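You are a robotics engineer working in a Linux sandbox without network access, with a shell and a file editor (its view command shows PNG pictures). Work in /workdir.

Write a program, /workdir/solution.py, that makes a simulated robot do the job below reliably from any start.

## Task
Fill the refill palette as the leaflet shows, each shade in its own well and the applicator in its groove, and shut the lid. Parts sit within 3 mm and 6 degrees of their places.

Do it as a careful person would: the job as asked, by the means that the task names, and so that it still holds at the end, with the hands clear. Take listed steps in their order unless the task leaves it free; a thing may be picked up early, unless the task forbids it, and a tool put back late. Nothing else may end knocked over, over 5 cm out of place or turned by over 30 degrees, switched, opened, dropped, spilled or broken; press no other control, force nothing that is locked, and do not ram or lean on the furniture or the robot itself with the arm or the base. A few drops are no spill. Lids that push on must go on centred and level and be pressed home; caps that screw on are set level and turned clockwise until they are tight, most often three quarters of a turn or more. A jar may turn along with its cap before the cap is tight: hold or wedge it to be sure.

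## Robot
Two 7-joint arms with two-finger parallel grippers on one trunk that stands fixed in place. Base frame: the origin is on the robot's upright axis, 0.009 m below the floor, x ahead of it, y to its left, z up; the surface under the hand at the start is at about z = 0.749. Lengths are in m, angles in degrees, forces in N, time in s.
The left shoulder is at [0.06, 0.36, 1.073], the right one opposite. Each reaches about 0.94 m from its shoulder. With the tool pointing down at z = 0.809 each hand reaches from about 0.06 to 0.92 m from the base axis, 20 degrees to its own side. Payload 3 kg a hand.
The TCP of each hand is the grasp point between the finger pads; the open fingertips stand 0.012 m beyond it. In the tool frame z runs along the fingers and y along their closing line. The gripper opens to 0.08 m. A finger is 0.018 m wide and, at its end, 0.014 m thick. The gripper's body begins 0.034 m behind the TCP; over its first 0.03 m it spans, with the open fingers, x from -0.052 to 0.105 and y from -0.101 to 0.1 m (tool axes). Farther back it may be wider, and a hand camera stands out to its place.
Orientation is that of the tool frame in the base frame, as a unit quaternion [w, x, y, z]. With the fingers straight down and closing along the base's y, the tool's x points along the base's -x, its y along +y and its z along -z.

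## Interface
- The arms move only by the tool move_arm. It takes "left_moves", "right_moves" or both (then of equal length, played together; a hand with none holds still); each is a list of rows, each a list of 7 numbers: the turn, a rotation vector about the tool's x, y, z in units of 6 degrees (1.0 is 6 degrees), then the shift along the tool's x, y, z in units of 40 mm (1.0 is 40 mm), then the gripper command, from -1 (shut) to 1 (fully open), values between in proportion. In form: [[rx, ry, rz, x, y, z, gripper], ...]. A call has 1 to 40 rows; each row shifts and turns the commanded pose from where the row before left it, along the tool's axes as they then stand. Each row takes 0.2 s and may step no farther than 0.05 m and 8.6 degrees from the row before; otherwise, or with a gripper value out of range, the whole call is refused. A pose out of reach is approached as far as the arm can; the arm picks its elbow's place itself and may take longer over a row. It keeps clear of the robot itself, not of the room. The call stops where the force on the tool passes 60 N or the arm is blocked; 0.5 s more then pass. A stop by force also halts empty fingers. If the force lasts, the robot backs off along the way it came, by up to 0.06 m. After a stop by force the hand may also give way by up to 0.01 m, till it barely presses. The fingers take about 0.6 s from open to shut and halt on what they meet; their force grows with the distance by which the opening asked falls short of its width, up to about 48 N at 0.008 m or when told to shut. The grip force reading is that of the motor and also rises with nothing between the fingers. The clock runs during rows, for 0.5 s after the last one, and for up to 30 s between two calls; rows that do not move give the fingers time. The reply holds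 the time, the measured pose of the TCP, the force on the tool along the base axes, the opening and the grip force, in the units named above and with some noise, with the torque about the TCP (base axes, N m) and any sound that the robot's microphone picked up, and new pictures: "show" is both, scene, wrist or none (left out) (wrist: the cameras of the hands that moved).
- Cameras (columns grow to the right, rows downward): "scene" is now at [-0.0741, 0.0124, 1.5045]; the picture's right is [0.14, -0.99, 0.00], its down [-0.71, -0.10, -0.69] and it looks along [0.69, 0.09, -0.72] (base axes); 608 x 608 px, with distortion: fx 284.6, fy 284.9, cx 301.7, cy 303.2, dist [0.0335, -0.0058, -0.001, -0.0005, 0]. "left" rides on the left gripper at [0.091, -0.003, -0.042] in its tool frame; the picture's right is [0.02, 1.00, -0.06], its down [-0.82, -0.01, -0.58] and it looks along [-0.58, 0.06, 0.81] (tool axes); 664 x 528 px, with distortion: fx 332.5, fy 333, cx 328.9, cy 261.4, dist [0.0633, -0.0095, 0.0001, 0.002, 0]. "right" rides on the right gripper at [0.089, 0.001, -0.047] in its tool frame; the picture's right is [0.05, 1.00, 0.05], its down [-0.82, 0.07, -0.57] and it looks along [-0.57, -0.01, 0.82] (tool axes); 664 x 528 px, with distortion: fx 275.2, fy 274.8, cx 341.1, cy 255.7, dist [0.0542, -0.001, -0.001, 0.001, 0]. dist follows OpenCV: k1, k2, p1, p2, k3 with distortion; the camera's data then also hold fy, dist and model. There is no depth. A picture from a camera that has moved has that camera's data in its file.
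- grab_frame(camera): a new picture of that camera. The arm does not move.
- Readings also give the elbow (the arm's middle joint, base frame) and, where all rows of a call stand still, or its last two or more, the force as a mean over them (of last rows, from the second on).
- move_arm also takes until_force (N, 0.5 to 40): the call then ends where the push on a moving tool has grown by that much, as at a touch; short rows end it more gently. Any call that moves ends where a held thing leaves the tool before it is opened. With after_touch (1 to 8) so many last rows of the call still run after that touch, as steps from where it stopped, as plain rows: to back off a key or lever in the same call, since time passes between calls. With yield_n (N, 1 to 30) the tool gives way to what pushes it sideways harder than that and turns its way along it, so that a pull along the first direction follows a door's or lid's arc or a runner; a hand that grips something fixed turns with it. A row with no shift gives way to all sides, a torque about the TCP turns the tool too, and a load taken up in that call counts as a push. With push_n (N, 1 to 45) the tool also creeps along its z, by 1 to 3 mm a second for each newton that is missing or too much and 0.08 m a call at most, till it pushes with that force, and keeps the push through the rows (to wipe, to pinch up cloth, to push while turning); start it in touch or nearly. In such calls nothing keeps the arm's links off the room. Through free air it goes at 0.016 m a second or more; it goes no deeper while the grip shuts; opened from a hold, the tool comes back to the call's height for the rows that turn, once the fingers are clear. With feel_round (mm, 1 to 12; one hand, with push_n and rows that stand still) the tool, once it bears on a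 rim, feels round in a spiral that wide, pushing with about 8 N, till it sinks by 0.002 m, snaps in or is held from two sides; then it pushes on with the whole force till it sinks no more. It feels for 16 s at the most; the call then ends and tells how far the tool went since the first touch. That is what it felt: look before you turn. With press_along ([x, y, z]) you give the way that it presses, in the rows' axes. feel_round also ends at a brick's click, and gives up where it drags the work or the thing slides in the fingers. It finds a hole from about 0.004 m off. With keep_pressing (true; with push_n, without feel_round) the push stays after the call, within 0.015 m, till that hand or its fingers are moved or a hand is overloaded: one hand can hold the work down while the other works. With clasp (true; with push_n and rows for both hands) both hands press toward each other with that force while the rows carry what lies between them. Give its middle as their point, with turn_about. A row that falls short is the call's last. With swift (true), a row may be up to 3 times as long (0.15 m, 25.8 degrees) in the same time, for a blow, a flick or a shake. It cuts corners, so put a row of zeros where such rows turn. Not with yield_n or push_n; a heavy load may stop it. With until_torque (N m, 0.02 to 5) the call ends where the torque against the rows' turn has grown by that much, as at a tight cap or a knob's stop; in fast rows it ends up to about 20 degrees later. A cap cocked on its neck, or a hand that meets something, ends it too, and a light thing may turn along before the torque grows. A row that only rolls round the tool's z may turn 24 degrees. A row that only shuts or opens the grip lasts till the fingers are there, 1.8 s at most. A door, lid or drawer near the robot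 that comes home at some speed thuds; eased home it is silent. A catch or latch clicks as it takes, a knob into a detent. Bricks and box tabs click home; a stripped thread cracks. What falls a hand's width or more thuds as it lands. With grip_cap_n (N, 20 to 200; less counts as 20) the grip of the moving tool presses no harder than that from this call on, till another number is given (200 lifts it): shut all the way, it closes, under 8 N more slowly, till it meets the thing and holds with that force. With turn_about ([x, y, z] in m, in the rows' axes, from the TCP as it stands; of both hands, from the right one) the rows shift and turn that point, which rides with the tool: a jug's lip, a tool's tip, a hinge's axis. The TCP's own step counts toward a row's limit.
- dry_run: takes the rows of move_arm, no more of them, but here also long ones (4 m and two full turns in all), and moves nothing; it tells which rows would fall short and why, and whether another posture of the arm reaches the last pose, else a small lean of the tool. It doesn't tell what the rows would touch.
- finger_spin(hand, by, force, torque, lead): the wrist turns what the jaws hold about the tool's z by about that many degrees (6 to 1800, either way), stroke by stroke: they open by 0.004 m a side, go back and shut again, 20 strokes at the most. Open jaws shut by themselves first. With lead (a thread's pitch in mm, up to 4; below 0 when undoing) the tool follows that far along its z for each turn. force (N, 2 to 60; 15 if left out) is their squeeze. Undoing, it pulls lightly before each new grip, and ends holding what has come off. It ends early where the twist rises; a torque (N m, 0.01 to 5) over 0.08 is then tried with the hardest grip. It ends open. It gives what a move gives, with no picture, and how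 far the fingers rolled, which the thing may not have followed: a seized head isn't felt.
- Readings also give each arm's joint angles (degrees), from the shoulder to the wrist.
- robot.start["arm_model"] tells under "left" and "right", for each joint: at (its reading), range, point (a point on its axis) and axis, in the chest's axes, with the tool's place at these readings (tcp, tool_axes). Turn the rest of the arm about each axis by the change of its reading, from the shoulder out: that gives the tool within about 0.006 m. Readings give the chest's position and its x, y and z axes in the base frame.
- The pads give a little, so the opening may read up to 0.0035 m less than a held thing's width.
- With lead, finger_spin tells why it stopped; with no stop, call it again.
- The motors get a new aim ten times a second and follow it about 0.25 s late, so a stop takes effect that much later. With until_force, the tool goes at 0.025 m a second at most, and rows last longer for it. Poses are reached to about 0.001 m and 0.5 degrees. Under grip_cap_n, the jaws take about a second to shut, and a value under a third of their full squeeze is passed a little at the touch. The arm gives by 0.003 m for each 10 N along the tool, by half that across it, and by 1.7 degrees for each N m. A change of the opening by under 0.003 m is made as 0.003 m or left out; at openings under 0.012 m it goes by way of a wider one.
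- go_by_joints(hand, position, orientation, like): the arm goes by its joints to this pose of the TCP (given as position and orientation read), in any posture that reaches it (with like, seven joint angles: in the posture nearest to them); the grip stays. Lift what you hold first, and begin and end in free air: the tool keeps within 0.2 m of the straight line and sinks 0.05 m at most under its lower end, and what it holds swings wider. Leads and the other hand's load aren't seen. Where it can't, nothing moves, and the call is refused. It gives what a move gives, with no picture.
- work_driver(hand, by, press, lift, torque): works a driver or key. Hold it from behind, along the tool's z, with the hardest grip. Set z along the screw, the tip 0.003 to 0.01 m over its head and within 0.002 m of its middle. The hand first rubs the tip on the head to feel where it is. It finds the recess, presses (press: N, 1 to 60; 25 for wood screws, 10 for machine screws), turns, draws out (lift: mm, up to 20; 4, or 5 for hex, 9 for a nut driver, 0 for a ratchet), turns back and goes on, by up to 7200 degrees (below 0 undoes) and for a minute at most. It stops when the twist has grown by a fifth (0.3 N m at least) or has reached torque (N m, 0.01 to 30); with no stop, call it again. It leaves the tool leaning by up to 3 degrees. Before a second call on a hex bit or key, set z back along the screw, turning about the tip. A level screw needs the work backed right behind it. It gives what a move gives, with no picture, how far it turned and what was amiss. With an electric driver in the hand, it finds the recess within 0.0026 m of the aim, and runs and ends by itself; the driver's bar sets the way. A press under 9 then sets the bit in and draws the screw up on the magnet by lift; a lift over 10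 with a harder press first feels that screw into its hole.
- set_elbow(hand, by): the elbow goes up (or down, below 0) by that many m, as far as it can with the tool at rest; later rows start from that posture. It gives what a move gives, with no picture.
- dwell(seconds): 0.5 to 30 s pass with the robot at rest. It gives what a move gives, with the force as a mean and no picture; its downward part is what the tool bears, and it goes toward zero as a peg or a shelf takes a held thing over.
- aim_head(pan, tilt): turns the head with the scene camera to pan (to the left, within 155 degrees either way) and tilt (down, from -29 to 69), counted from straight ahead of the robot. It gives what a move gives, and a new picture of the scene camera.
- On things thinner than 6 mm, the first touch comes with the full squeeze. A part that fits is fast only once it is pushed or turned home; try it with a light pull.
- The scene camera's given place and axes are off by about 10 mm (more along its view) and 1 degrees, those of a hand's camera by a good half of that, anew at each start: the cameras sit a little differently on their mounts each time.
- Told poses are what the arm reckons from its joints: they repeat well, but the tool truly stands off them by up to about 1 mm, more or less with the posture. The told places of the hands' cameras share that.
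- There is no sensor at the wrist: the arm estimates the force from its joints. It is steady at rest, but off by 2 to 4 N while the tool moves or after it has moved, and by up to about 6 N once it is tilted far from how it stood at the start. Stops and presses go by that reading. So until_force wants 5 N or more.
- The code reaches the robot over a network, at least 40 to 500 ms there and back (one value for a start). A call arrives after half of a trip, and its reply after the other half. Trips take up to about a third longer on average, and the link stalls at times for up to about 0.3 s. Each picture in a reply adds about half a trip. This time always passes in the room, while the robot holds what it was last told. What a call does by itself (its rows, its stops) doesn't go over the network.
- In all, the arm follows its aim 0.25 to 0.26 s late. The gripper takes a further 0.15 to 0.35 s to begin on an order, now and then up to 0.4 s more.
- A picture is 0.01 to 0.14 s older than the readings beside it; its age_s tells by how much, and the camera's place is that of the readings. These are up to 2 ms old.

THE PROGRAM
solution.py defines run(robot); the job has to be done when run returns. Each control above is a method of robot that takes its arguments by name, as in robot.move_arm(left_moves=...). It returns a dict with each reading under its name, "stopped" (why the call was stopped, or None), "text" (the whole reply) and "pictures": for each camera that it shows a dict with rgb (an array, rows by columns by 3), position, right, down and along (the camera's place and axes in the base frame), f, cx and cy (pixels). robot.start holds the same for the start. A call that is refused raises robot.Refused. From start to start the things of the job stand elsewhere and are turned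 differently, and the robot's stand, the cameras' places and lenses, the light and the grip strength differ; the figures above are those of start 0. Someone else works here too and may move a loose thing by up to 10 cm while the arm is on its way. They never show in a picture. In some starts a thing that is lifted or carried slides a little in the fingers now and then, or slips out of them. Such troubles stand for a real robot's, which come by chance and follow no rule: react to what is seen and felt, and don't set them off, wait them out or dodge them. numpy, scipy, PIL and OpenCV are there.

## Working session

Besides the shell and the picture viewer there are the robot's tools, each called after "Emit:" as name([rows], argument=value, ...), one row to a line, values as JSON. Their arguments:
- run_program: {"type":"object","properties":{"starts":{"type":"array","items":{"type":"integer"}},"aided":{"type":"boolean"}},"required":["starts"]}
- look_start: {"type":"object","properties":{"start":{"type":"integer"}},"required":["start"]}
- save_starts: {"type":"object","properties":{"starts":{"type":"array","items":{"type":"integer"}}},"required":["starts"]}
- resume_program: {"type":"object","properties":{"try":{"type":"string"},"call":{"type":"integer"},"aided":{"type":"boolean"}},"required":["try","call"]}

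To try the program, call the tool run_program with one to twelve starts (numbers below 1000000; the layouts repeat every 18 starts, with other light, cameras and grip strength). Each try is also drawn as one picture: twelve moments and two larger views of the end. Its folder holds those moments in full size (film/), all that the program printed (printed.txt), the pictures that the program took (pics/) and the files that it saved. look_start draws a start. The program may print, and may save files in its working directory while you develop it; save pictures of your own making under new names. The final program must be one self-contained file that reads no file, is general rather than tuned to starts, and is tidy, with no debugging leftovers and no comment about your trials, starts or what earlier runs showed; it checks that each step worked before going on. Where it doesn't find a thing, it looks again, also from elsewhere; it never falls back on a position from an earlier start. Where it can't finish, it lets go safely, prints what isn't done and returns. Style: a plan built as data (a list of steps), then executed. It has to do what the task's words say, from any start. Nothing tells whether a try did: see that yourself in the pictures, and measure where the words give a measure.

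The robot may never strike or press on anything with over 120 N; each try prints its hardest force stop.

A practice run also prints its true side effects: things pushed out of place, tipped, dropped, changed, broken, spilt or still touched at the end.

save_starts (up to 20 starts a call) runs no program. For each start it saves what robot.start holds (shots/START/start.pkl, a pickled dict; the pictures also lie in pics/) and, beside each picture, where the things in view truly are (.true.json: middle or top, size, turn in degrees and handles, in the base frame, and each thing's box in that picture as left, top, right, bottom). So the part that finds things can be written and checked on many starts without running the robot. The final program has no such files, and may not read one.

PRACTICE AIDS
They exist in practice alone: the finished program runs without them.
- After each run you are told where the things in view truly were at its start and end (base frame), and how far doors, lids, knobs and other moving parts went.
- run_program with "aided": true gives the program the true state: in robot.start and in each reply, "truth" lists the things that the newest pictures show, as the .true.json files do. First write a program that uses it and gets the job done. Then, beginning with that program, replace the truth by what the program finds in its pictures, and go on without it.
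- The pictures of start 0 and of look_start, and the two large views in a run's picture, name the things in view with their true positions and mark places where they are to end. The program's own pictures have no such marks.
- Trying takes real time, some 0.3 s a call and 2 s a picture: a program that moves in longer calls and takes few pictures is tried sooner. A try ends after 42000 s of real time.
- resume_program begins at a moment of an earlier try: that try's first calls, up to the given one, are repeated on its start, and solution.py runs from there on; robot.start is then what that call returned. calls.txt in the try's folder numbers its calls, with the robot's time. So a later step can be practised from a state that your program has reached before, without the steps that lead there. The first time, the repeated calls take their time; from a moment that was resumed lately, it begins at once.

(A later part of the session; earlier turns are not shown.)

View /workdir/runs/002_start1/pics/000_scene.png

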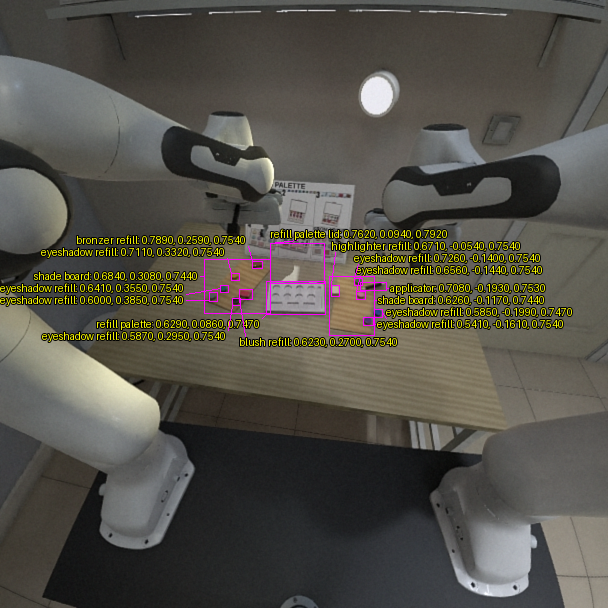

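```bash
cd /workdir && mkdir -p dev && cat > dev/survey.py <<'E'
import pickle,json,cv2,numpy as np
tiles=[]
for s in range(18):
    st=pickle.load(open(f'shots/{s}/start.pkl','rb'))
    im=st['pictures']['scene']['rgb']
    t=cv2.resize(im[160:380,170:460],None,fx=2.2,fy=2.2,interpolation=cv2.INTER_CUBIC)[:,:,::-1].copy()
    cv2.putText(t,str(s),(10,30),0,1,(0,255,255),2)
    tiles.append(t)
    T={}
    th=json.load(open(f'shots/{s}/pics/000_scene.true.json'))['things']
    print('==',s,st['left_position'],st['right_position'],[ (round(p['f']),p['rgb'].shape[:2]) for p in st['pictures'].values()],len(th))
    for x in th:
        if 'lid' in x['name']: print('  ',{k:v for k,v in x.items() if k not in('box','moves')})
        elif 'eyeshadow' in x['name']: print('   e',x['centre'],x['size'][0],x['size'][2],x['tilt'],end=';')
        else: print('  ',x['name'],x['centre'],x.get('size'),x.get('yaw'),x.get('tilt'))
for k in range(3):
    a=tiles[6*k:6*k+6]
    cv2.imwrite(f'dev/sv{k}.png',np.vstack([np.hstack(a[:3]),np.hstack(a[3:])]))
E
python3 dev/survey.py
```

```text
== 0 [0.5884, 0.321, 1.034] [0.6258, -0.2476, 0.9905] [(285, (608, 608)), (275, (528, 664)), (332, (528, 664))] 16
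   refill palette [0.674, 0.0, 0.755] [0.202, 0.137, 0.012] 6.0 0
   e [0.588, -0.184, 0.762] 0.026 0.012 0;   e [0.561, 0.355, 0.755] 0.026 0.012 0;   e [0.516, -0.183, 0.755] 0.026 0.012 0;   e [0.71, 0.136, 0.762] 0.026 0.012 0;   e [0.739, -0.205, 0.762] 0.026 0.012 0;   e [0.621, 0.27, 0.762] 0.026 0.012 0;   e [0.68, 0.22, 0.762] 0.026 0.012 0;   e [0.651, -0.256, 0.762] 0.026 0.012 0;   bronzer refill [0.801, 0.277, 0.755] [0.038, 0.026, 0.012] 18.0 0
   blush refill [0.666, -0.188, 0.762] [0.038, 0.026, 0.012] -101.0 0
   highlighter refill [0.586, 0.177, 0.762] [0.038, 0.026, 0.012] -53.0 0
   applicator [0.741, -0.291, 0.761] [0.011, 0.101, 0.011] 72.0 0
   shade board [0.646, -0.233, 0.752] [0.139, 0.232, 0.006] -101.0 0
   shade board [0.653, 0.214, 0.752] [0.139, 0.232, 0.006] -109.0 0
   {'name': 'refill palette lid', 'centre': [0.659, 0.132, 0.8], 'handles': [[0.653, 0.187, 0.847]], 'axis': [-0.99, -0.11, 0.0], 'pivot': [0.666, 0.07, 0.761], 'now': 140.0, 'shut_open': [0.0, 140.0]}
== 1 [0.5682, 0.2141, 1.0597] [0.4822, -0.185, 1.0677] [(289, (608, 608)), (266, (528, 664)), (317, (528, 664))] 16
   refill palette [0.629, 0.086, 0.747] [0.203, 0.138, 0.012] -86.0 0
   e [0.711, 0.332, 0.754] 0.026 0.012 0;   e [0.656, -0.144, 0.754] 0.026 0.012 0;   e [0.726, -0.14, 0.754] 0.026 0.012 0;   e [0.587, 0.295, 0.754] 0.026 0.012 0;   e [0.641, 0.355, 0.754] 0.026 0.012 0;   e [0.541, -0.161, 0.754] 0.026 0.012 0;   e [0.6, 0.385, 0.754] 0.026 0.012 0;   e [0.585, -0.199, 0.747] 0.026 0.012 0;   bronzer refill [0.789, 0.259, 0.754] [0.039, 0.026, 0.012] -71.0 0
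   blush refill [0.623, 0.27, 0.754] [0.039, 0.026, 0.012] -98.0 0
   highlighter refill [0.671, -0.054, 0.754] [0.039, 0.026, 0.012] 1.0 0
   applicator [0.708, -0.193, 0.753] [0.011, 0.102, 0.011] 26.0 0
   shade board [0.684, 0.308, 0.744] [0.135, 0.255, 0.006] -111.0 0
   {'name': 'refill palette lid', 'centre': [0.762, 0.094, 0.792], 'handles': [[0.818, 0.098, 0.84]], 'axis': [-0.06, 1.0, 0.0], 'pivot': [0.7, 0.09, 0.753], 'now': 140.0, 'shut_open': [0.0, 140.0]}
   shade board [0.626, -0.117, 0.744] [0.135, 0.255, 0.006] -96.0 0
== 2 [0.4819, 0.0606, 0.9995] [0.5081, -0.4125, 1.0561] [(268, (608, 608)), (330, (528, 664)), (334, (528, 664))] 16
   refill palette [0.603, -0.145, 0.75] [0.192, 0.131, 0.012] -99.0 0
   e [0.759, -0.009, 0.756] 0.025 0.012 0;   e [0.577, 0.131, 0.756] 0.025 0.012 0;   e [0.488, -0.304, 0.753] 0.025 0.012 19;   e [0.56, -0.323, 0.756] 0.025 0.012 0;   e [0.561, -0.374, 0.756] 0.025 0.012 0;   e [0.704, 0.111, 0.756] 0.025 0.012 0;   e [0.658, -0.013, 0.75] 0.025 0.012 0;   e [0.685, -0.303, 0.756] 0.025 0.012 0;   bronzer refill [0.61, -0.318, 0.756] [0.036, 0.025, 0.012] 35.0 0
   blush refill [0.755, 0.077, 0.756] [0.036, 0.025, 0.012] 14.0 0
   highlighter refill [0.648, 0.073, 0.756] [0.036, 0.025, 0.012] -171.0 0
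   applicator [0.734, -0.427, 0.754] [0.01, 0.097, 0.01] 3.0 7
   shade board [0.676, 0.072, 0.747] [0.133, 0.261, 0.006] -112.0 0
   shade board [0.597, -0.366, 0.747] [0.133, 0.261, 0.006] -83.0 0
   {'name': 'refill palette lid', 'centre': [0.728, -0.165, 0.792], 'handles': [[0.78, -0.173, 0.837]], 'axis': [0.16, 0.99, 0.0], 'pivot': [0.67, -0.156, 0.756], 'now': 140.0, 'shut_open': [0.0, 140.0]}
== 3 [0.4869, 0.2204, 1.0781] [0.5454, -0.2965, 1.0844] [(294, (608, 608)), (321, (528, 664)), (300, (528, 664))] 15
   refill palette [0.679, 0.056, 0.754] [0.189, 0.128, 0.011] -101.0 0
   e [0.531, -0.13, 0.754] 0.025 0.011 0;   e [0.601, -0.247, 0.761] 0.025 0.011 0;   e [0.772, 0.227, 0.761] 0.025 0.011 0;   e [0.848, 0.254, 0.761] 0.025 0.011 0;   e [0.683, 0.199, 0.754] 0.025 0.011 0;   e [0.786, -0.124, 0.754] 0.025 0.011 0;   e [0.57, -0.056, 0.754] 0.025 0.011 0;   e [0.662, 0.347, 0.761] 0.025 0.011 0;   highlighter refill [0.707, -0.109, 0.754] [0.036, 0.025, 0.011] -9.0 0
   blush refill [0.739, 0.267, 0.761] [0.036, 0.025, 0.011] 87.0 0
   bronzer refill [0.604, 0.202, 0.754] [0.036, 0.025, 0.011] -89.0 0
   applicator [0.726, -0.215, 0.76] [0.01, 0.095, 0.01] -117.0 0
   shade board [0.674, -0.198, 0.752] [0.134, 0.24, 0.006] -96.0 0
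   shade board [0.752, 0.277, 0.752] [0.134, 0.24, 0.006] -107.0 0
== 4 [0.5472, 0.2015, 0.9913] [0.5921, -0.3024, 1.0234] [(246, (608, 608)), (312, (528, 664)), (284, (528, 664))] 16
   refill palette [0.625, 0.044, 0.75] [0.195, 0.133, 0.012] -74.0 0
   e [0.61, 0.316, 0.753] 0.025 0.012 18;   e [0.546, 0.324, 0.75] 0.025 0.012 0;   e [0.587, -0.191, 0.756] 0.025 0.012 0;   e [0.581, -0.118, 0.756] 0.025 0.012 0;   e [0.717, 0.204, 0.756] 0.025 0.012 0;   e [0.533, 0.148, 0.756] 0.025 0.012 0;   e [0.772, -0.181, 0.756] 0.025 0.012 0;   e [0.744, -0.216, 0.756] 0.025 0.012 0;   bronzer refill [0.523, 0.232, 0.756] [0.037, 0.025, 0.012] 91.0 0
   blush refill [0.664, 0.208, 0.756] [0.037, 0.025, 0.012] 13.0 0
   highlighter refill [0.785, -0.109, 0.756] [0.037, 0.025, 0.012] -84.0 0
   applicator [0.625, -0.188, 0.756] [0.01, 0.098, 0.01] -155.0 0
   shade board [0.631, 0.239, 0.747] [0.14, 0.239, 0.006] -74.0 0
   {'name': 'refill palette lid', 'centre': [0.748, 0.079, 0.793], 'handles': [[0.8, 0.094, 0.839]], 'axis': [-0.28, 0.96, 0.0], 'pivot': [0.691, 0.063, 0.756], 'now': 140.0, 'shut_open': [0.0, 140.0]}
   shade board [0.698, -0.156, 0.747] [0.14, 0.239, 0.006] -80.0 0
== 5 [0.558, 0.3269, 1.0345] [0.4803, -0.0668, 1.0239] [(279, (608, 608)), (278, (528, 664)), (301, (528, 664))] 16
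   refill palette [0.699, 0.092, 0.749] [0.207, 0.141, 0.012] -90.0 0
   e [0.624, -0.13, 0.754] 0.027 0.012 0;   e [0.714, 0.344, 0.754] 0.027 0.012 0;   e [0.687, -0.034, 0.752] 0.027 0.012 19;   e [0.799, 0.286, 0.754] 0.027 0.012 0;   e [0.804, -0.075, 0.754] 0.027 0.012 0;   e [0.638, 0.407, 0.754] 0.027 0.012 0;   e [0.767, 0.227, 0.749] 0.027 0.012 0;   e [0.834, -0.182, 0.754] 0.027 0.012 0;   bronzer refill [0.697, 0.383, 0.754] [0.039, 0.027, 0.012] 80.0 0
   blush refill [0.634, 0.23, 0.749] [0.039, 0.027, 0.012] -68.0 0
   highlighter refill [0.656, -0.065, 0.754] [0.039, 0.027, 0.012] -104.0 0
   applicator [0.784, -0.171, 0.754] [0.011, 0.104, 0.011] -42.0 0
   shade board [0.723, 0.331, 0.745] [0.139, 0.26, 0.006] -103.0 0
   shade board [0.737, -0.115, 0.745] [0.139, 0.26, 0.006] -94.0 0
   {'name': 'refill palette lid', 'centre': [0.835, 0.091, 0.795], 'handles': [[0.893, 0.091, 0.843]], 'axis': [0.0, 1.0, 0.0], 'pivot': [0.772, 0.092, 0.755], 'now': 140.0, 'shut_open': [0.0, 140.0]}
== 6 [0.5417, 0.1521, 0.9741] [0.5745, -0.3213, 1.0087] [(273, (608, 608)), (324, (528, 664)), (329, (528, 664))] 16
   refill palette [0.646, 0.025, 0.741] [0.188, 0.128, 0.011] -92.0 0
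   e [0.601, 0.274, 0.746] 0.024 0.011 0;   e [0.728, 0.206, 0.746] 0.024 0.011 0;   e [0.604, -0.195, 0.746] 0.024 0.011 0;   e [0.679, -0.194, 0.746] 0.024 0.011 0;   e [0.634, -0.129, 0.746] 0.024 0.011 0;   e [0.633, -0.233, 0.746] 0.024 0.011 0;   e [0.777, 0.222, 0.746] 0.024 0.011 0;   e [0.701, 0.328, 0.741] 0.024 0.011 0;   bronzer refill [0.68, 0.185, 0.746] [0.036, 0.024, 0.011] -60.0 0
   blush refill [0.716, -0.129, 0.746] [0.036, 0.024, 0.011] 132.0 0
   highlighter refill [0.763, 0.281, 0.746] [0.036, 0.024, 0.011] -117.0 0
   applicator [0.744, -0.282, 0.746] [0.01, 0.095, 0.01] 149.0 0
   shade board [0.692, 0.234, 0.738] [0.147, 0.265, 0.006] -88.0 0
   shade board [0.695, -0.197, 0.738] [0.147, 0.265, 0.006] -103.0 0
   {'name': 'refill palette lid', 'centre': [0.77, 0.021, 0.782], 'handles': [[0.822, 0.019, 0.827]], 'axis': [0.03, 1.0, 0.0], 'pivot': [0.712, 0.023, 0.746], 'now': 140.0, 'shut_open': [0.0, 140.0]}
== 7 [0.5331, 0.1972, 0.9974] [0.4932, -0.1867, 1.0551] [(254, (608, 608)), (332, (528, 664)), (321, (528, 664))] 16
   refill palette [0.621, 0.04, 0.745] [0.194, 0.132, 0.012] -75.0 0
   e [0.777, -0.243, 0.745] 0.025 0.012 0;   e [0.637, 0.205, 0.751] 0.025 0.012 0;   e [0.592, -0.158, 0.751] 0.025 0.012 0;   e [0.532, -0.177, 0.745] 0.025 0.012 0;   e [0.519, 0.213, 0.751] 0.025 0.012 0;   e [0.782, 0.294, 0.745] 0.025 0.012 0;   e [0.655, -0.089, 0.751] 0.025 0.012 0;   e [0.519, 0.273, 0.751] 0.025 0.012 0;   highlighter refill [0.727, -0.131, 0.751] [0.037, 0.025, 0.012] -163.0 0
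   blush refill [0.547, 0.198, 0.751] [0.037, 0.025, 0.012] 166.0 0
   bronzer refill [0.685, 0.3, 0.751] [0.037, 0.025, 0.012] 89.0 0
   applicator [0.758, -0.161, 0.75] [0.01, 0.097, 0.01] -30.0 0
   shade board [0.621, 0.237, 0.742] [0.135, 0.232, 0.006] -91.0 0
   {'name': 'refill palette lid', 'centre': [0.744, 0.072, 0.788], 'handles': [[0.795, 0.085, 0.834]], 'axis': [-0.25, 0.97, 0.0], 'pivot': [0.686, 0.057, 0.751], 'now': 140.0, 'shut_open': [0.0, 140.0]}
   shade board [0.694, -0.142, 0.742] [0.135, 0.232, 0.006] -77.0 0
== 8 [0.4813, 0.0573, 1.028] [0.4966, -0.2967, 1.0152] [(282, (608, 608)), (317, (528, 664)), (301, (528, 664))] 16
   refill palette [0.657, -0.069, 0.756] [0.206, 0.14, 0.012] 71.0 0
   e [0.768, 0.193, 0.761] 0.027 0.012 0;   e [0.649, 0.251, 0.756] 0.027 0.012 0;   e [0.639, -0.212, 0.761] 0.027 0.012 0;   e [0.705, 0.107, 0.761] 0.027 0.012 0;   e [0.552, -0.245, 0.761] 0.027 0.012 0;   e [0.763, -0.258, 0.761] 0.027 0.012 0;   e [0.778, -0.317, 0.756] 0.027 0.012 0;   e [0.684, 0.155, 0.761] 0.027 0.012 0;   bronzer refill [0.612, 0.163, 0.761] [0.039, 0.027, 0.012] -114.0 0
   blush refill [0.818, 0.149, 0.761] [0.039, 0.027, 0.012] -149.0 0
   highlighter refill [0.717, -0.238, 0.761] [0.039, 0.027, 0.012] -137.0 0
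   applicator [0.676, -0.344, 0.761] [0.011, 0.104, 0.011] 65.0 0
   {'name': 'refill palette lid', 'centre': [0.529, -0.025, 0.802], 'handles': [[0.475, -0.007, 0.85]], 'axis': [-0.32, -0.95, 0.0], 'pivot': [0.588, -0.046, 0.762], 'now': 140.0, 'shut_open': [0.0, 140.0]}
   shade board [0.639, -0.267, 0.752] [0.129, 0.242, 0.006] -106.0 0
   shade board [0.724, 0.147, 0.752] [0.129, 0.242, 0.006] -87.0 0
== 9 [0.6271, 0.2778, 1.0107] [0.6435, -0.1625, 0.9858] [(313, (608, 608)), (311, (528, 664)), (300, (528, 664))] 16
   refill palette [0.585, 0.049, 0.751] [0.189, 0.129, 0.011] -72.0 0
   e [0.634, -0.123, 0.757] 0.025 0.011 0;   e [0.722, -0.128, 0.757] 0.025 0.011 0;   e [0.785, -0.194, 0.757] 0.025 0.011 0;   e [0.566, -0.164, 0.757] 0.025 0.011 0;   e [0.619, 0.207, 0.757] 0.025 0.011 0;   e [0.507, 0.284, 0.757] 0.025 0.011 0;   e [0.515, 0.203, 0.757] 0.025 0.011 0;   e [0.726, 0.262, 0.757] 0.025 0.011 0;   bronzer refill [0.575, 0.276, 0.757] [0.036, 0.025, 0.011] -97.0 0
   blush refill [0.726, 0.296, 0.757] [0.036, 0.025, 0.011] -161.0 0
   highlighter refill [0.767, -0.05, 0.751] [0.036, 0.025, 0.011] 74.0 0
   applicator [0.749, -0.182, 0.756] [0.01, 0.095, 0.01] -154.0 0
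   shade board [0.686, -0.154, 0.748] [0.138, 0.248, 0.006] -84.0 0
   shade board [0.614, 0.251, 0.748] [0.138, 0.248, 0.006] -97.0 0
   {'name': 'refill palette lid', 'centre': [0.703, 0.087, 0.793], 'handles': [[0.753, 0.104, 0.837]], 'axis': [-0.31, 0.95, 0.0], 'pivot': [0.648, 0.07, 0.756], 'now': 140.0, 'shut_open': [0.0, 140.0]}
== 10 [0.6065, 0.1305, 0.9996] [0.5164, -0.3601, 1.0858] [(306, (608, 608)), (311, (528, 664)), (332, (528, 664))] 16
   refill palette [0.644, -0.031, 0.754] [0.193, 0.131, 0.012] -70.0 0
   e [0.572, -0.232, 0.758] 0.025 0.012 19;   e [0.564, 0.179, 0.76] 0.025 0.012 0;   e [0.687, 0.146, 0.76] 0.025 0.012 0;   e [0.651, 0.256, 0.76] 0.025 0.012 0;   e [0.642, -0.278, 0.76] 0.025 0.012 0;   e [0.638, -0.21, 0.76] 0.025 0.012 0;   e [0.774, -0.26, 0.76] 0.025 0.012 0;   e [0.74, 0.148, 0.76] 0.025 0.012 0;   highlighter refill [0.789, -0.138, 0.754] [0.037, 0.025, 0.012] 176.0 0
   blush refill [0.559, 0.104, 0.754] [0.037, 0.025, 0.012] -137.0 0
   bronzer refill [0.604, 0.275, 0.76] [0.037, 0.025, 0.012] -168.0 0
   applicator [0.759, -0.3, 0.759] [0.01, 0.097, 0.01] -159.0 0
   shade board [0.669, 0.21, 0.751] [0.14, 0.246, 0.006] -106.0 0
   {'name': 'refill palette lid', 'centre': [0.763, 0.012, 0.797], 'handles': [[0.813, 0.03, 0.842]], 'axis': [-0.34, 0.94, 0.0], 'pivot': [0.708, -0.008, 0.76], 'now': 140.0, 'shut_open': [0.0, 140.0]}
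   shade board [0.706, -0.247, 0.751] [0.14, 0.246, 0.006] -83.0 0
== 11 [0.4879, 0.1899, 1.0081] [0.4926, -0.1567, 1.0113] [(342, (608, 608)), (343, (528, 664)), (326, (528, 664))] 16
   refill palette [0.593, 0.057, 0.744] [0.214, 0.145, 0.013] -93.0 0
   e [0.649, 0.254, 0.75] 0.028 0.013 0;   e [0.509, 0.324, 0.75] 0.028 0.013 0;   e [0.702, 0.318, 0.75] 0.028 0.013 0;   e [0.511, -0.189, 0.75] 0.028 0.013 0;   e [0.756, -0.072, 0.744] 0.028 0.013 0;   e [0.613, -0.173, 0.75] 0.028 0.013 0;   e [0.669, 0.208, 0.75] 0.028 0.013 0;   e [0.524, -0.132, 0.75] 0.028 0.013 0;   bronzer refill [0.578, 0.211, 0.75] [0.041, 0.028, 0.013] 36.0 0
   blush refill [0.682, -0.13, 0.75] [0.041, 0.028, 0.013] 131.0 0
   highlighter refill [0.65, 0.303, 0.75] [0.041, 0.028, 0.013] -22.0 0
   applicator [0.691, -0.227, 0.749] [0.011, 0.108, 0.011] 143.0 0
   shade board [0.614, 0.265, 0.74] [0.147, 0.268, 0.006] -85.0 0
   shade board [0.635, -0.172, 0.74] [0.147, 0.268, 0.006] -91.0 0
   {'name': 'refill palette lid', 'centre': [0.733, 0.05, 0.791], 'handles': [[0.792, 0.047, 0.841]], 'axis': [0.05, 1.0, 0.0], 'pivot': [0.667, 0.053, 0.75], 'now': 140.0, 'shut_open': [0.0, 140.0]}
== 12 [0.5551, 0.3495, 1.0771] [0.6504, -0.2145, 1.0243] [(308, (608, 608)), (300, (528, 664)), (278, (528, 664))] 16
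   refill palette [0.652, -0.038, 0.739] [0.202, 0.137, 0.012] -92.0 0
   e [0.706, -0.176, 0.744] 0.026 0.012 0;   e [0.551, 0.227, 0.739] 0.026 0.012 0;   e [0.669, 0.262, 0.744] 0.026 0.012 0;   e [0.878, -0.113, 0.739] 0.026 0.012 0;   e [0.869, -0.195, 0.744] 0.026 0.012 0;   e [0.817, 0.182, 0.744] 0.026 0.012 0;   e [0.643, 0.117, 0.739] 0.026 0.012 0;   e [0.83, -0.251, 0.744] 0.026 0.012 0;   bronzer refill [0.803, 0.252, 0.744] [0.038, 0.026, 0.012] -58.0 0
   blush refill [0.769, -0.166, 0.744] [0.038, 0.026, 0.012] -136.0 0
   highlighter refill [0.71, 0.196, 0.744] [0.038, 0.026, 0.012] -6.0 0
   applicator [0.766, -0.249, 0.744] [0.011, 0.101, 0.011] -159.0 0
   shade board [0.775, -0.227, 0.735] [0.133, 0.233, 0.006] -80.0 0
   {'name': 'refill palette lid', 'centre': [0.784, -0.043, 0.783], 'handles': [[0.84, -0.045, 0.831]], 'axis': [0.03, 1.0, 0.0], 'pivot': [0.723, -0.041, 0.745], 'now': 140.0, 'shut_open': [0.0, 140.0]}
   shade board [0.711, 0.207, 0.735] [0.133, 0.233, 0.006] -91.0 0
== 13 [0.5386, 0.1856, 0.9851] [0.4648, -0.264, 1.0796] [(310, (608, 608)), (280, (528, 664)), (270, (528, 664))] 16
   refill palette [0.669, 0.025, 0.742] [0.194, 0.132, 0.012] -87.0 0
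   e [0.573, -0.125, 0.742] 0.025 0.012 0;   e [0.612, 0.319, 0.742] 0.025 0.012 0;   e [0.814, 0.15, 0.742] 0.025 0.012 0;   e [0.79, 0.259, 0.747] 0.025 0.012 0;   e [0.749, 0.296, 0.747] 0.025 0.012 0;   e [0.836, -0.165, 0.747] 0.025 0.012 0;   e [0.708, -0.114, 0.747] 0.025 0.012 0;   e [0.803, -0.1, 0.747] 0.025 0.012 0;   highlighter refill [0.645, -0.125, 0.747] [0.037, 0.025, 0.012] 47.0 0
   blush refill [0.621, 0.185, 0.747] [0.037, 0.025, 0.012] 44.0 0
   bronzer refill [0.69, 0.254, 0.747] [0.037, 0.025, 0.012] -48.0 0
   applicator [0.616, -0.216, 0.747] [0.01, 0.098, 0.01] 136.0 0
   shade board [0.712, 0.247, 0.739] [0.137, 0.24, 0.006] -84.0 0
   {'name': 'refill palette lid', 'centre': [0.796, 0.031, 0.785], 'handles': [[0.85, 0.034, 0.83]], 'axis': [-0.05, 1.0, 0.0], 'pivot': [0.737, 0.028, 0.747], 'now': 140.0, 'shut_open': [0.0, 140.0]}
   shade board [0.726, -0.16, 0.739] [0.137, 0.24, 0.006] -89.0 0
== 14 [0.5442, 0.1601, 1.0219] [0.6083, -0.3121, 1.0551] [(269, (608, 608)), (339, (528, 664)), (277, (528, 664))] 16
   refill palette [0.68, -0.085, 0.75] [0.206, 0.14, 0.012] -67.0 0
   e [0.728, 0.218, 0.756] 0.027 0.012 0;   e [0.846, -0.191, 0.756] 0.027 0.012 0;   e [0.732, -0.281, 0.756] 0.027 0.012 0;   e [0.616, -0.214, 0.75] 0.027 0.012 0;   e [0.554, 0.119, 0.756] 0.027 0.012 0;   e [0.796, 0.115, 0.75] 0.027 0.012 0;   e [0.658, -0.286, 0.756] 0.027 0.012 0;   e [0.634, 0.062, 0.756] 0.027 0.012 0;   bronzer refill [0.766, 0.249, 0.756] [0.039, 0.027, 0.012] -96.0 0
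   blush refill [0.72, 0.11, 0.756] [0.039, 0.027, 0.012] -156.0 0
   highlighter refill [0.766, -0.231, 0.756] [0.039, 0.027, 0.012] -154.0 0
   applicator [0.825, -0.273, 0.755] [0.011, 0.104, 0.011] 109.0 0
   shade board [0.675, 0.146, 0.747] [0.131, 0.266, 0.006] -59.0 0
   shade board [0.75, -0.274, 0.747] [0.131, 0.266, 0.006] -64.0 0
   {'name': 'refill palette lid', 'centre': [0.804, -0.031, 0.796], 'handles': [[0.856, -0.009, 0.844]], 'axis': [-0.4, 0.92, 0.0], 'pivot': [0.746, -0.056, 0.756], 'now': 140.0, 'shut_open': [0.0, 140.0]}
== 15 [0.5771, 0.2564, 1.0436] [0.5151, -0.1943, 1.0449] [(280, (608, 608)), (312, (528, 664)), (330, (528, 664))] 16
   refill palette [0.634, 0.143, 0.742] [0.193, 0.131, 0.012] 82.0 0
   e [0.656, -0.121, 0.748] 0.025 0.012 0;   e [0.713, 0.518, 0.742] 0.025 0.012 0;   e [0.724, -0.125, 0.748] 0.025 0.012 0;   e [0.778, 0.309, 0.748] 0.025 0.012 0;   e [0.797, 0.241, 0.742] 0.025 0.012 0;   e [0.664, 0.011, 0.742] 0.025 0.012 0;   e [0.597, 0.016, 0.742] 0.025 0.012 0;   e [0.859, 0.228, 0.742] 0.025 0.012 0;   highlighter refill [0.737, -0.038, 0.748] [0.037, 0.025, 0.012] 166.0 0
   blush refill [0.656, 0.29, 0.748] [0.037, 0.025, 0.012] 95.0 0
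   bronzer refill [0.908, 0.383, 0.742] [0.037, 0.025, 0.012] 170.0 0
   applicator [0.768, -0.151, 0.747] [0.01, 0.097, 0.01] 25.0 0
   {'name': 'refill palette lid', 'centre': [0.508, 0.16, 0.785], 'handles': [[0.455, 0.167, 0.83]], 'axis': [-0.14, -0.99, 0.0], 'pivot': [0.567, 0.152, 0.748], 'now': 140.0, 'shut_open': [0.0, 140.0]}
   shade board [0.663, -0.086, 0.739] [0.14, 0.258, 0.006] -101.0 0
   shade board [0.74, 0.354, 0.739] [0.14, 0.258, 0.006] -88.0 0
== 16 [0.4798, 0.0728, 1.0212] [0.528, -0.4063, 0.9978] [(263, (608, 608)), (289, (528, 664)), (297, (528, 664))] 16
   refill palette [0.605, -0.219, 0.746] [0.194, 0.132, 0.012] -111.0 0
   e [0.674, -0.051, 0.752] 0.025 0.012 0;   e [0.709, -0.425, 0.752] 0.025 0.012 0;   e [0.575, -0.451, 0.752] 0.025 0.012 0;   e [0.498, -0.439, 0.752] 0.025 0.012 0;   e [0.73, -0.034, 0.752] 0.025 0.012 0;   e [0.637, 0.065, 0.752] 0.025 0.012 0;   e [0.611, -0.381, 0.752] 0.025 0.012 0;   e [0.792, 0.043, 0.752] 0.025 0.012 0;   bronzer refill [0.732, 0.081, 0.752] [0.037, 0.025, 0.012] 173.0 0
   blush refill [0.838, -0.016, 0.752] [0.037, 0.025, 0.012] 45.0 0
   highlighter refill [0.676, -0.404, 0.752] [0.037, 0.025, 0.012] 68.0 0
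   applicator [0.754, -0.476, 0.749] [0.01, 0.097, 0.01] -118.0 6
   shade board [0.617, -0.418, 0.743] [0.137, 0.243, 0.006] -94.0 0
   {'name': 'refill palette lid', 'centre': [0.724, -0.264, 0.789], 'handles': [[0.774, -0.283, 0.834]], 'axis': [0.36, 0.93, 0.0], 'pivot': [0.668, -0.243, 0.752], 'now': 140.0, 'shut_open': [0.0, 140.0]}
   shade board [0.73, 0.013, 0.743] [0.137, 0.243, 0.006] -91.0 0
== 17 [0.4345, 0.2861, 1.0564] [0.5123, -0.1312, 0.9945] [(325, (608, 608)), (326, (528, 664)), (348, (528, 664))] 16
   refill palette [0.658, 0.126, 0.747] [0.204, 0.139, 0.012] -93.0 0
   e [0.746, -0.142, 0.753] 0.027 0.012 0;   e [0.53, 0.435, 0.747] 0.027 0.012 0;   e [0.719, 0.403, 0.753] 0.027 0.012 0;   e [0.645, -0.167, 0.753] 0.027 0.012 0;   e [0.55, 0.314, 0.753] 0.027 0.012 0;   e [0.574, -0.024, 0.747] 0.027 0.012 0;   e [0.762, 0.337, 0.753] 0.027 0.012 0;   e [0.825, -0.089, 0.753] 0.027 0.012 0;   highlighter refill [0.779, 0.288, 0.753] [0.039, 0.027, 0.012] 112.0 0
   blush refill [0.651, 0.275, 0.753] [0.039, 0.027, 0.012] 44.0 0
   bronzer refill [0.704, -0.055, 0.753] [0.039, 0.027, 0.012] 170.0 0
   applicator [0.807, -0.153, 0.752] [0.011, 0.103, 0.011] -157.0 0
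   shade board [0.713, -0.105, 0.744] [0.149, 0.265, 0.006] -95.0 0
   shade board [0.659, 0.334, 0.744] [0.149, 0.265, 0.006] -85.0 0
   {'name': 'refill palette lid', 'centre': [0.792, 0.12, 0.793], 'handles': [[0.849, 0.118, 0.841]], 'axis': [0.04, 1.0, 0.0], 'pivot': [0.73, 0.123, 0.754], 'now': 140.0, 'shut_open': [0.0, 140.0]}
```

View /workdir/dev/sv0.png

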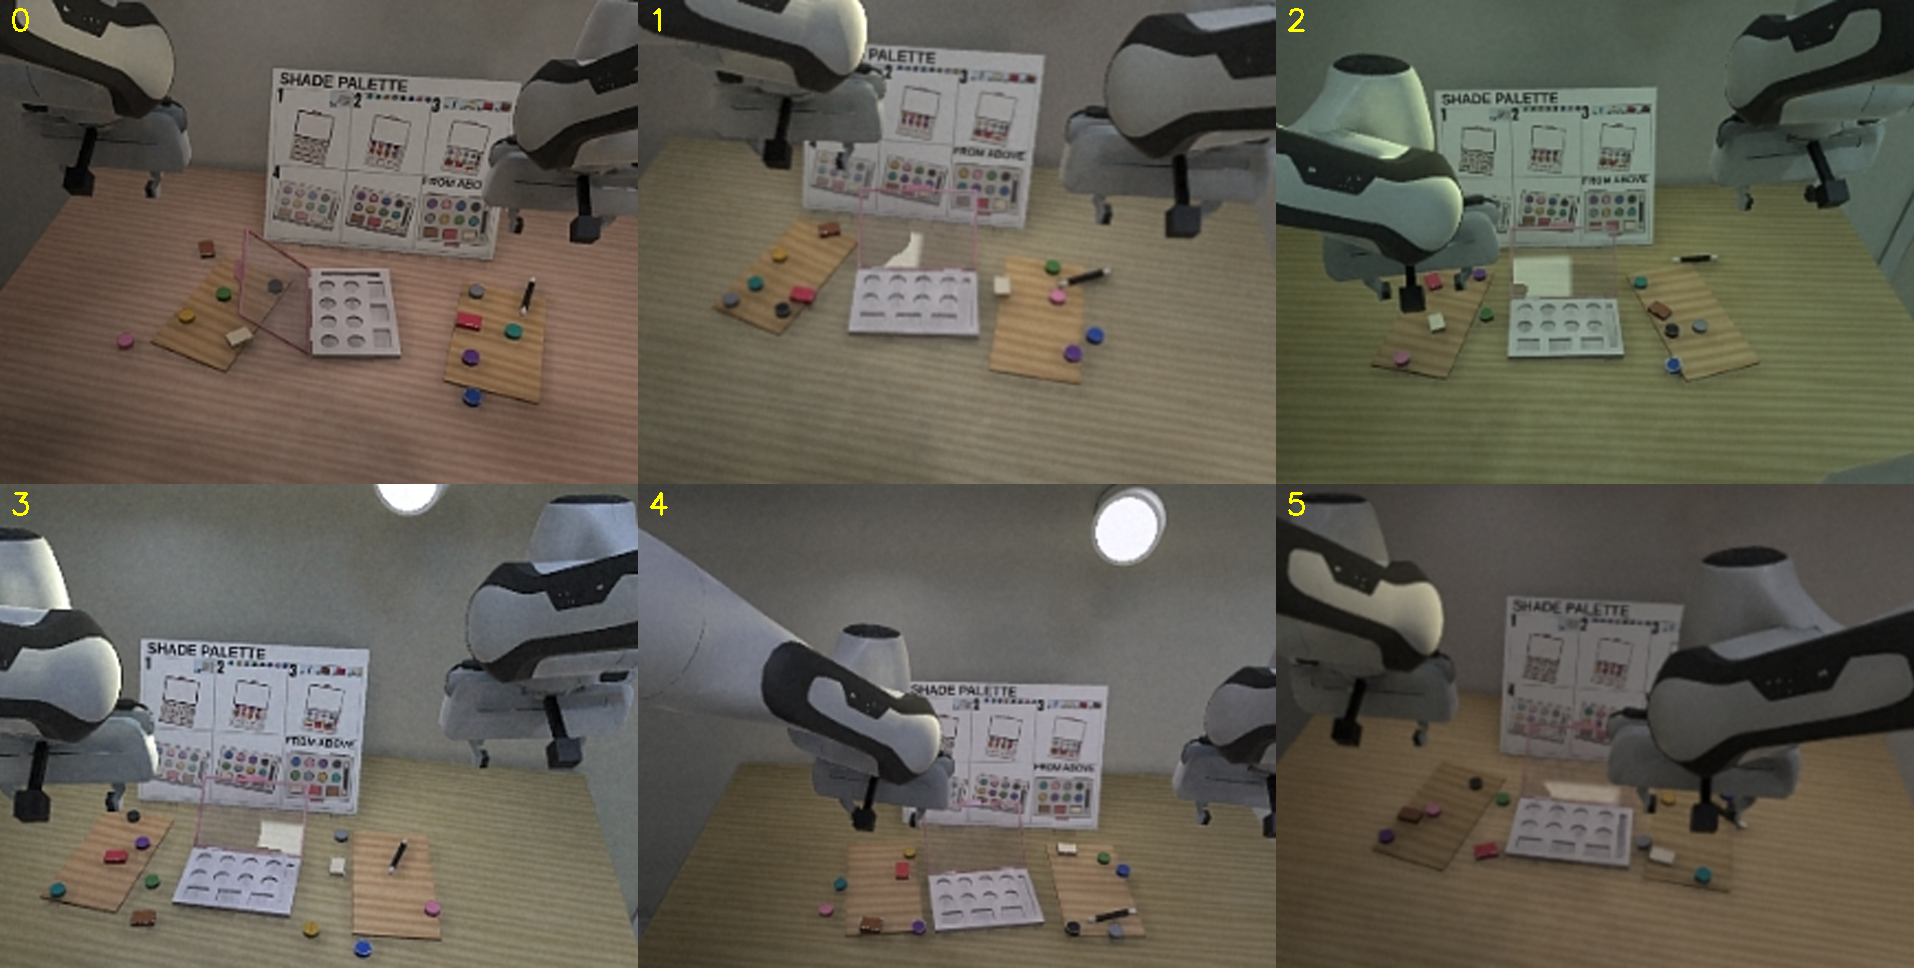

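View /workdir/dev/sv1.png

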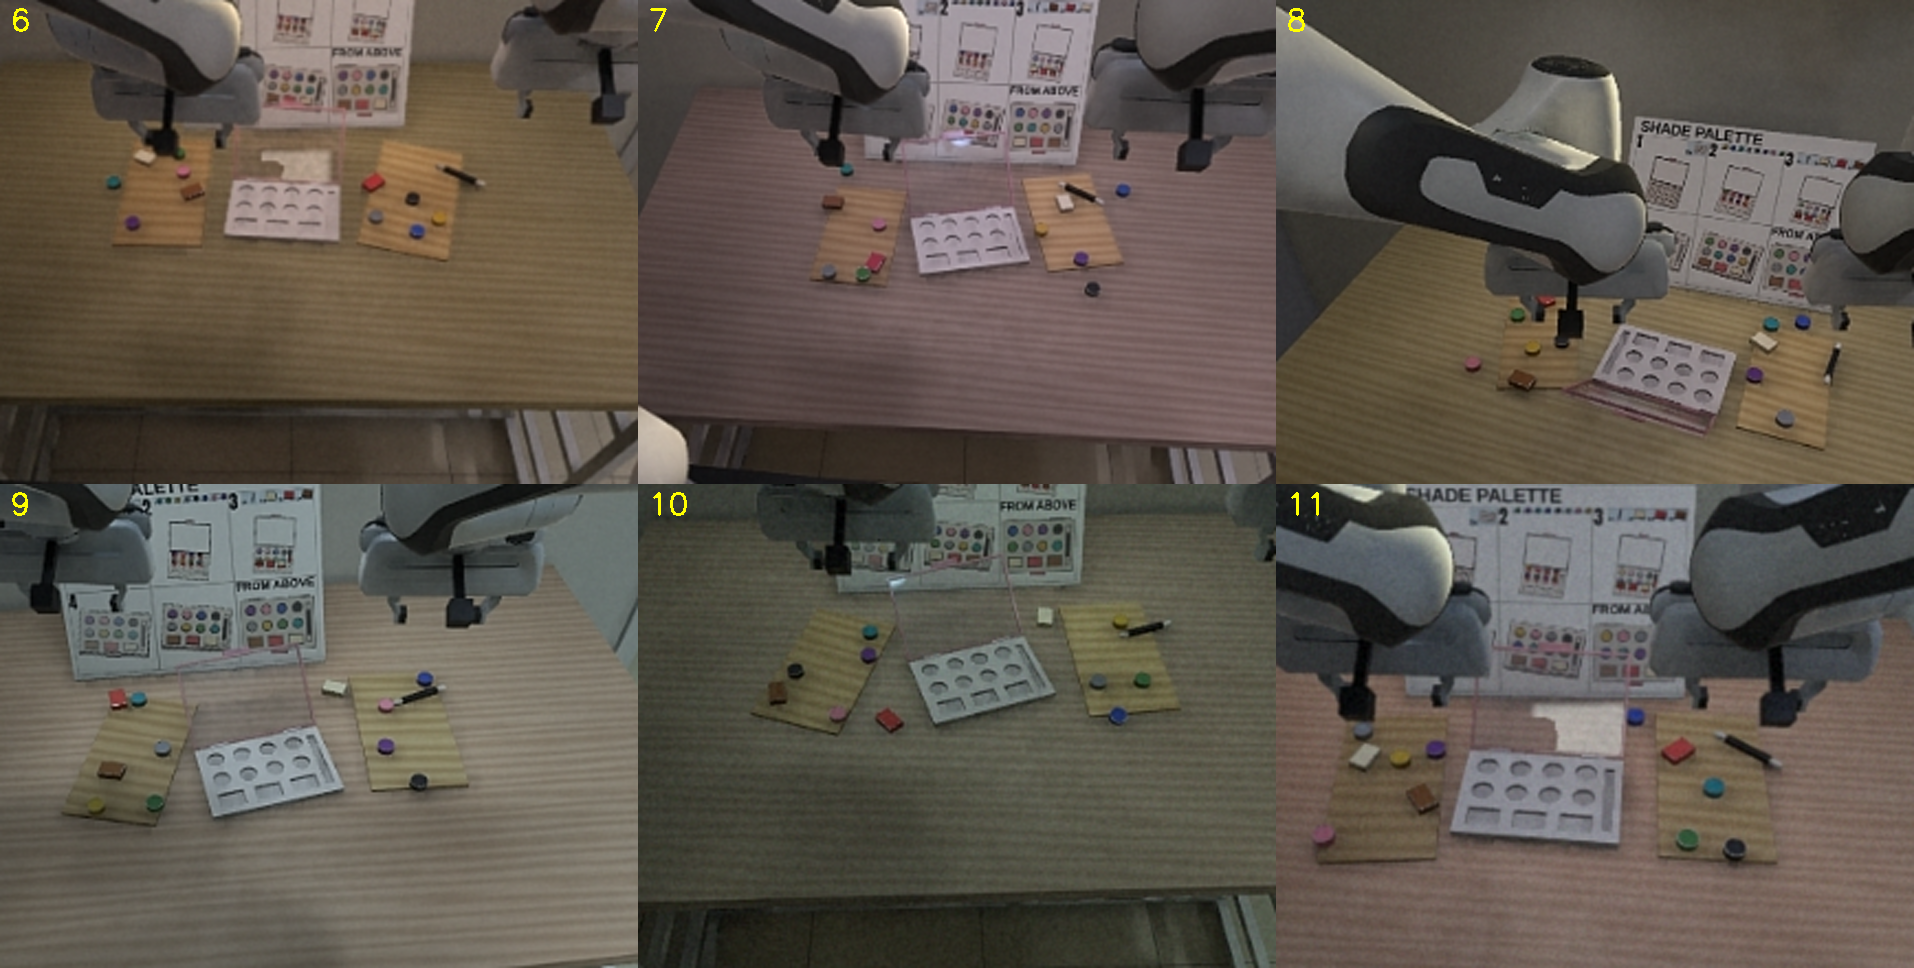

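View /workdir/dev/sv2.png

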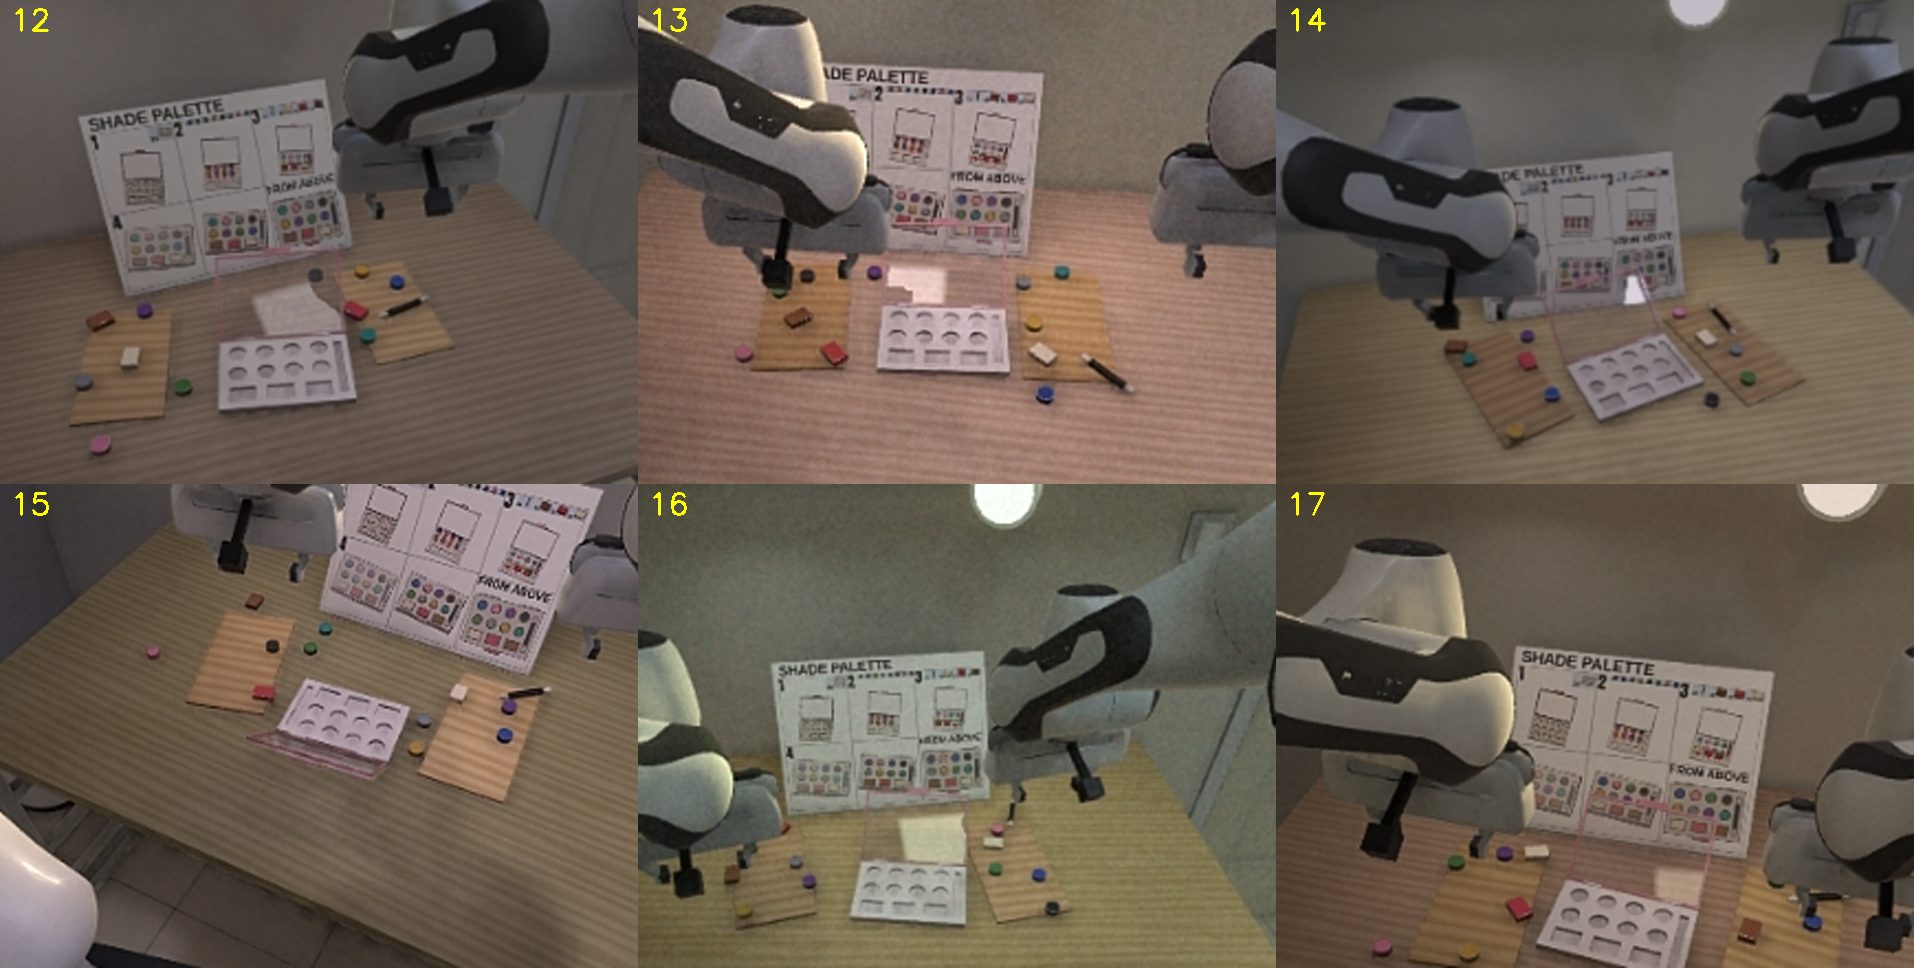

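Emit:
save_starts(starts=[18,19,20,21,22,23,24,25,26,27,28,29,30,31,32,33,34,35,36,54])

```text
shots/18: start.pkl, pics/000_scene.true.json, pics/000_right.true.json, pics/000_left.true.json
shots/19: start.pkl, pics/000_scene.true.json, pics/000_right.true.json, pics/000_left.true.json
shots/20: start.pkl, pics/000_scene.true.json, pics/000_right.true.json, pics/000_left.true.json
shots/21: start.pkl, pics/000_scene.true.json, pics/000_right.true.json, pics/000_left.true.json
shots/22: start.pkl, pics/000_scene.true.json, pics/000_right.true.json, pics/000_left.true.json
shots/23: start.pkl, pics/000_scene.true.json, pics/000_right.true.json, pics/000_left.true.json
shots/24: start.pkl, pics/000_scene.true.json, pics/000_right.true.json, pics/000_left.true.json
shots/25: start.pkl, pics/000_scene.true.json, pics/000_right.true.json, pics/000_left.true.json
shots/26: start.pkl, pics/000_scene.true.json, pics/000_right.true.json, pics/000_left.true.json
shots/27: start.pkl, pics/000_scene.true.json, pics/000_right.true.json, pics/000_left.true.json
shots/28: start.pkl, pics/000_scene.true.json, pics/000_right.true.json, pics/000_left.true.json
shots/29: start.pkl, pics/000_scene.true.json, pics/000_right.true.json, pics/000_left.true.json
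shots/30: start.pkl, pics/000_scene.true.json, pics/000_right.true.json, pics/000_left.true.json
shots/31: start.pkl, pics/000_scene.true.json, pics/000_right.true.json, pics/000_left.true.json
shots/32: start.pkl, pics/000_scene.true.json, pics/000_right.true.json, pics/000_left.true.json
shots/33: start.pkl, pics/000_scene.true.json, pics/000_right.true.json, pics/000_left.true.json
shots/34: start.pkl, pics/000_scene.true.json, pics/000_right.true.json, pics/000_left.true.json
shots/35: start.pkl, pics/000_scene.true.json, pics/000_right.true.json, pics/000_left.true.json
shots/36: start.pkl, pics/000_scene.true.json, pics/000_right.true.json, pics/000_left.true.json
shots/54: start.pkl, pics/000_scene.true.json, pics/000_right.true.json, pics/000_left.true.json
```

```bash
cd /workdir && cat > dev/survey2.py <<'E'
import pickle,json,cv2,numpy as np
tiles=[]
for s in [0,18,36,54,1,19]:
    st=pickle.load(open(f'shots/{s}/start.pkl','rb'))
    im=st['pictures']['scene']['rgb']
    t=cv2.resize(im[160:380,170:460],None,fx=2.2,fy=2.2,interpolation=cv2.INTER_CUBIC)[:,:,::-1].copy()
    cv2.putText(t,str(s),(10,30),0,1,(0,255,255),2)
    tiles.append(t)
    th=json.load(open(f'shots/{s}/pics/000_scene.true.json'))['things']
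    print('==',s,st['left_position'],st['right_position'],[ (round(p['f']),p['rgb'].shape[:2]) for p in st['pictures'].values()],len(th))
    print([(x['name'][:3],x['centre']) for x in th][:5],th[0]['size'])
a=tiles
cv2.imwrite(f'dev/sv.png',np.vstack([np.hstack(a[:3]),np.hstack(a[3:])]))
E
python3 dev/survey2.py
```

```text
== 0 [0.5884, 0.321, 1.034] [0.6258, -0.2476, 0.9905] [(285, (608, 608)), (275, (528, 664)), (332, (528, 664))] 16
[('ref', [0.674, 0.0, 0.755]), ('eye', [0.588, -0.184, 0.762]), ('eye', [0.561, 0.355, 0.755]), ('eye', [0.516, -0.183, 0.755]), ('eye', [0.71, 0.136, 0.762])] [0.202, 0.137, 0.012]
== 18 [0.6086, 0.3303, 0.9868] [0.5526, -0.2848, 1.0684] [(265, (608, 608)), (302, (528, 664)), (352, (528, 664))] 16
[('ref', [0.674, 0.001, 0.755]), ('eye', [0.588, -0.184, 0.762]), ('eye', [0.561, 0.356, 0.755]), ('eye', [0.516, -0.182, 0.755]), ('eye', [0.71, 0.137, 0.762])] [0.202, 0.137, 0.012]
== 36 [0.4496, 0.2489, 1.0649] [0.6274, -0.2499, 0.9945] [(289, (608, 608)), (330, (528, 664)), (351, (528, 664))] 16
[('ref', [0.674, 0.0, 0.755]), ('eye', [0.588, -0.184, 0.762]), ('eye', [0.561, 0.355, 0.755]), ('eye', [0.516, -0.183, 0.755]), ('eye', [0.71, 0.136, 0.762])] [0.202, 0.137, 0.012]
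== 54 [0.5143, 0.2312, 1.0511] [0.5538, -0.2829, 1.0342] [(274, (608, 608)), (303, (528, 664)), (281, (528, 664))] 16
[('ref', [0.674, 0.0, 0.755]), ('eye', [0.588, -0.184, 0.762]), ('eye', [0.561, 0.355, 0.755]), ('eye', [0.516, -0.183, 0.755]), ('eye', [0.71, 0.136, 0.762])] [0.202, 0.137, 0.012]
== 1 [0.5682, 0.2141, 1.0597] [0.4822, -0.185, 1.0677] [(289, (608, 608)), (266, (528, 664)), (317, (528, 664))] 16
[('ref', [0.629, 0.086, 0.747]), ('eye', [0.711, 0.332, 0.754]), ('eye', [0.656, -0.144, 0.754]), ('eye', [0.726, -0.14, 0.754]), ('eye', [0.587, 0.295, 0.754])] [0.203, 0.138, 0.012]
== 19 [0.6181, 0.3138, 1.0294] [0.5617, -0.2763, 1.0332] [(260, (608, 608)), (300, (528, 664)), (321, (528, 664))] 16
[('ref', [0.629, 0.086, 0.747]), ('eye', [0.711, 0.332, 0.754]), ('eye', [0.656, -0.144, 0.754]), ('eye', [0.726, -0.14, 0.754]), ('eye', [0.587, 0.296, 0.754])] [0.203, 0.138, 0.012]
```

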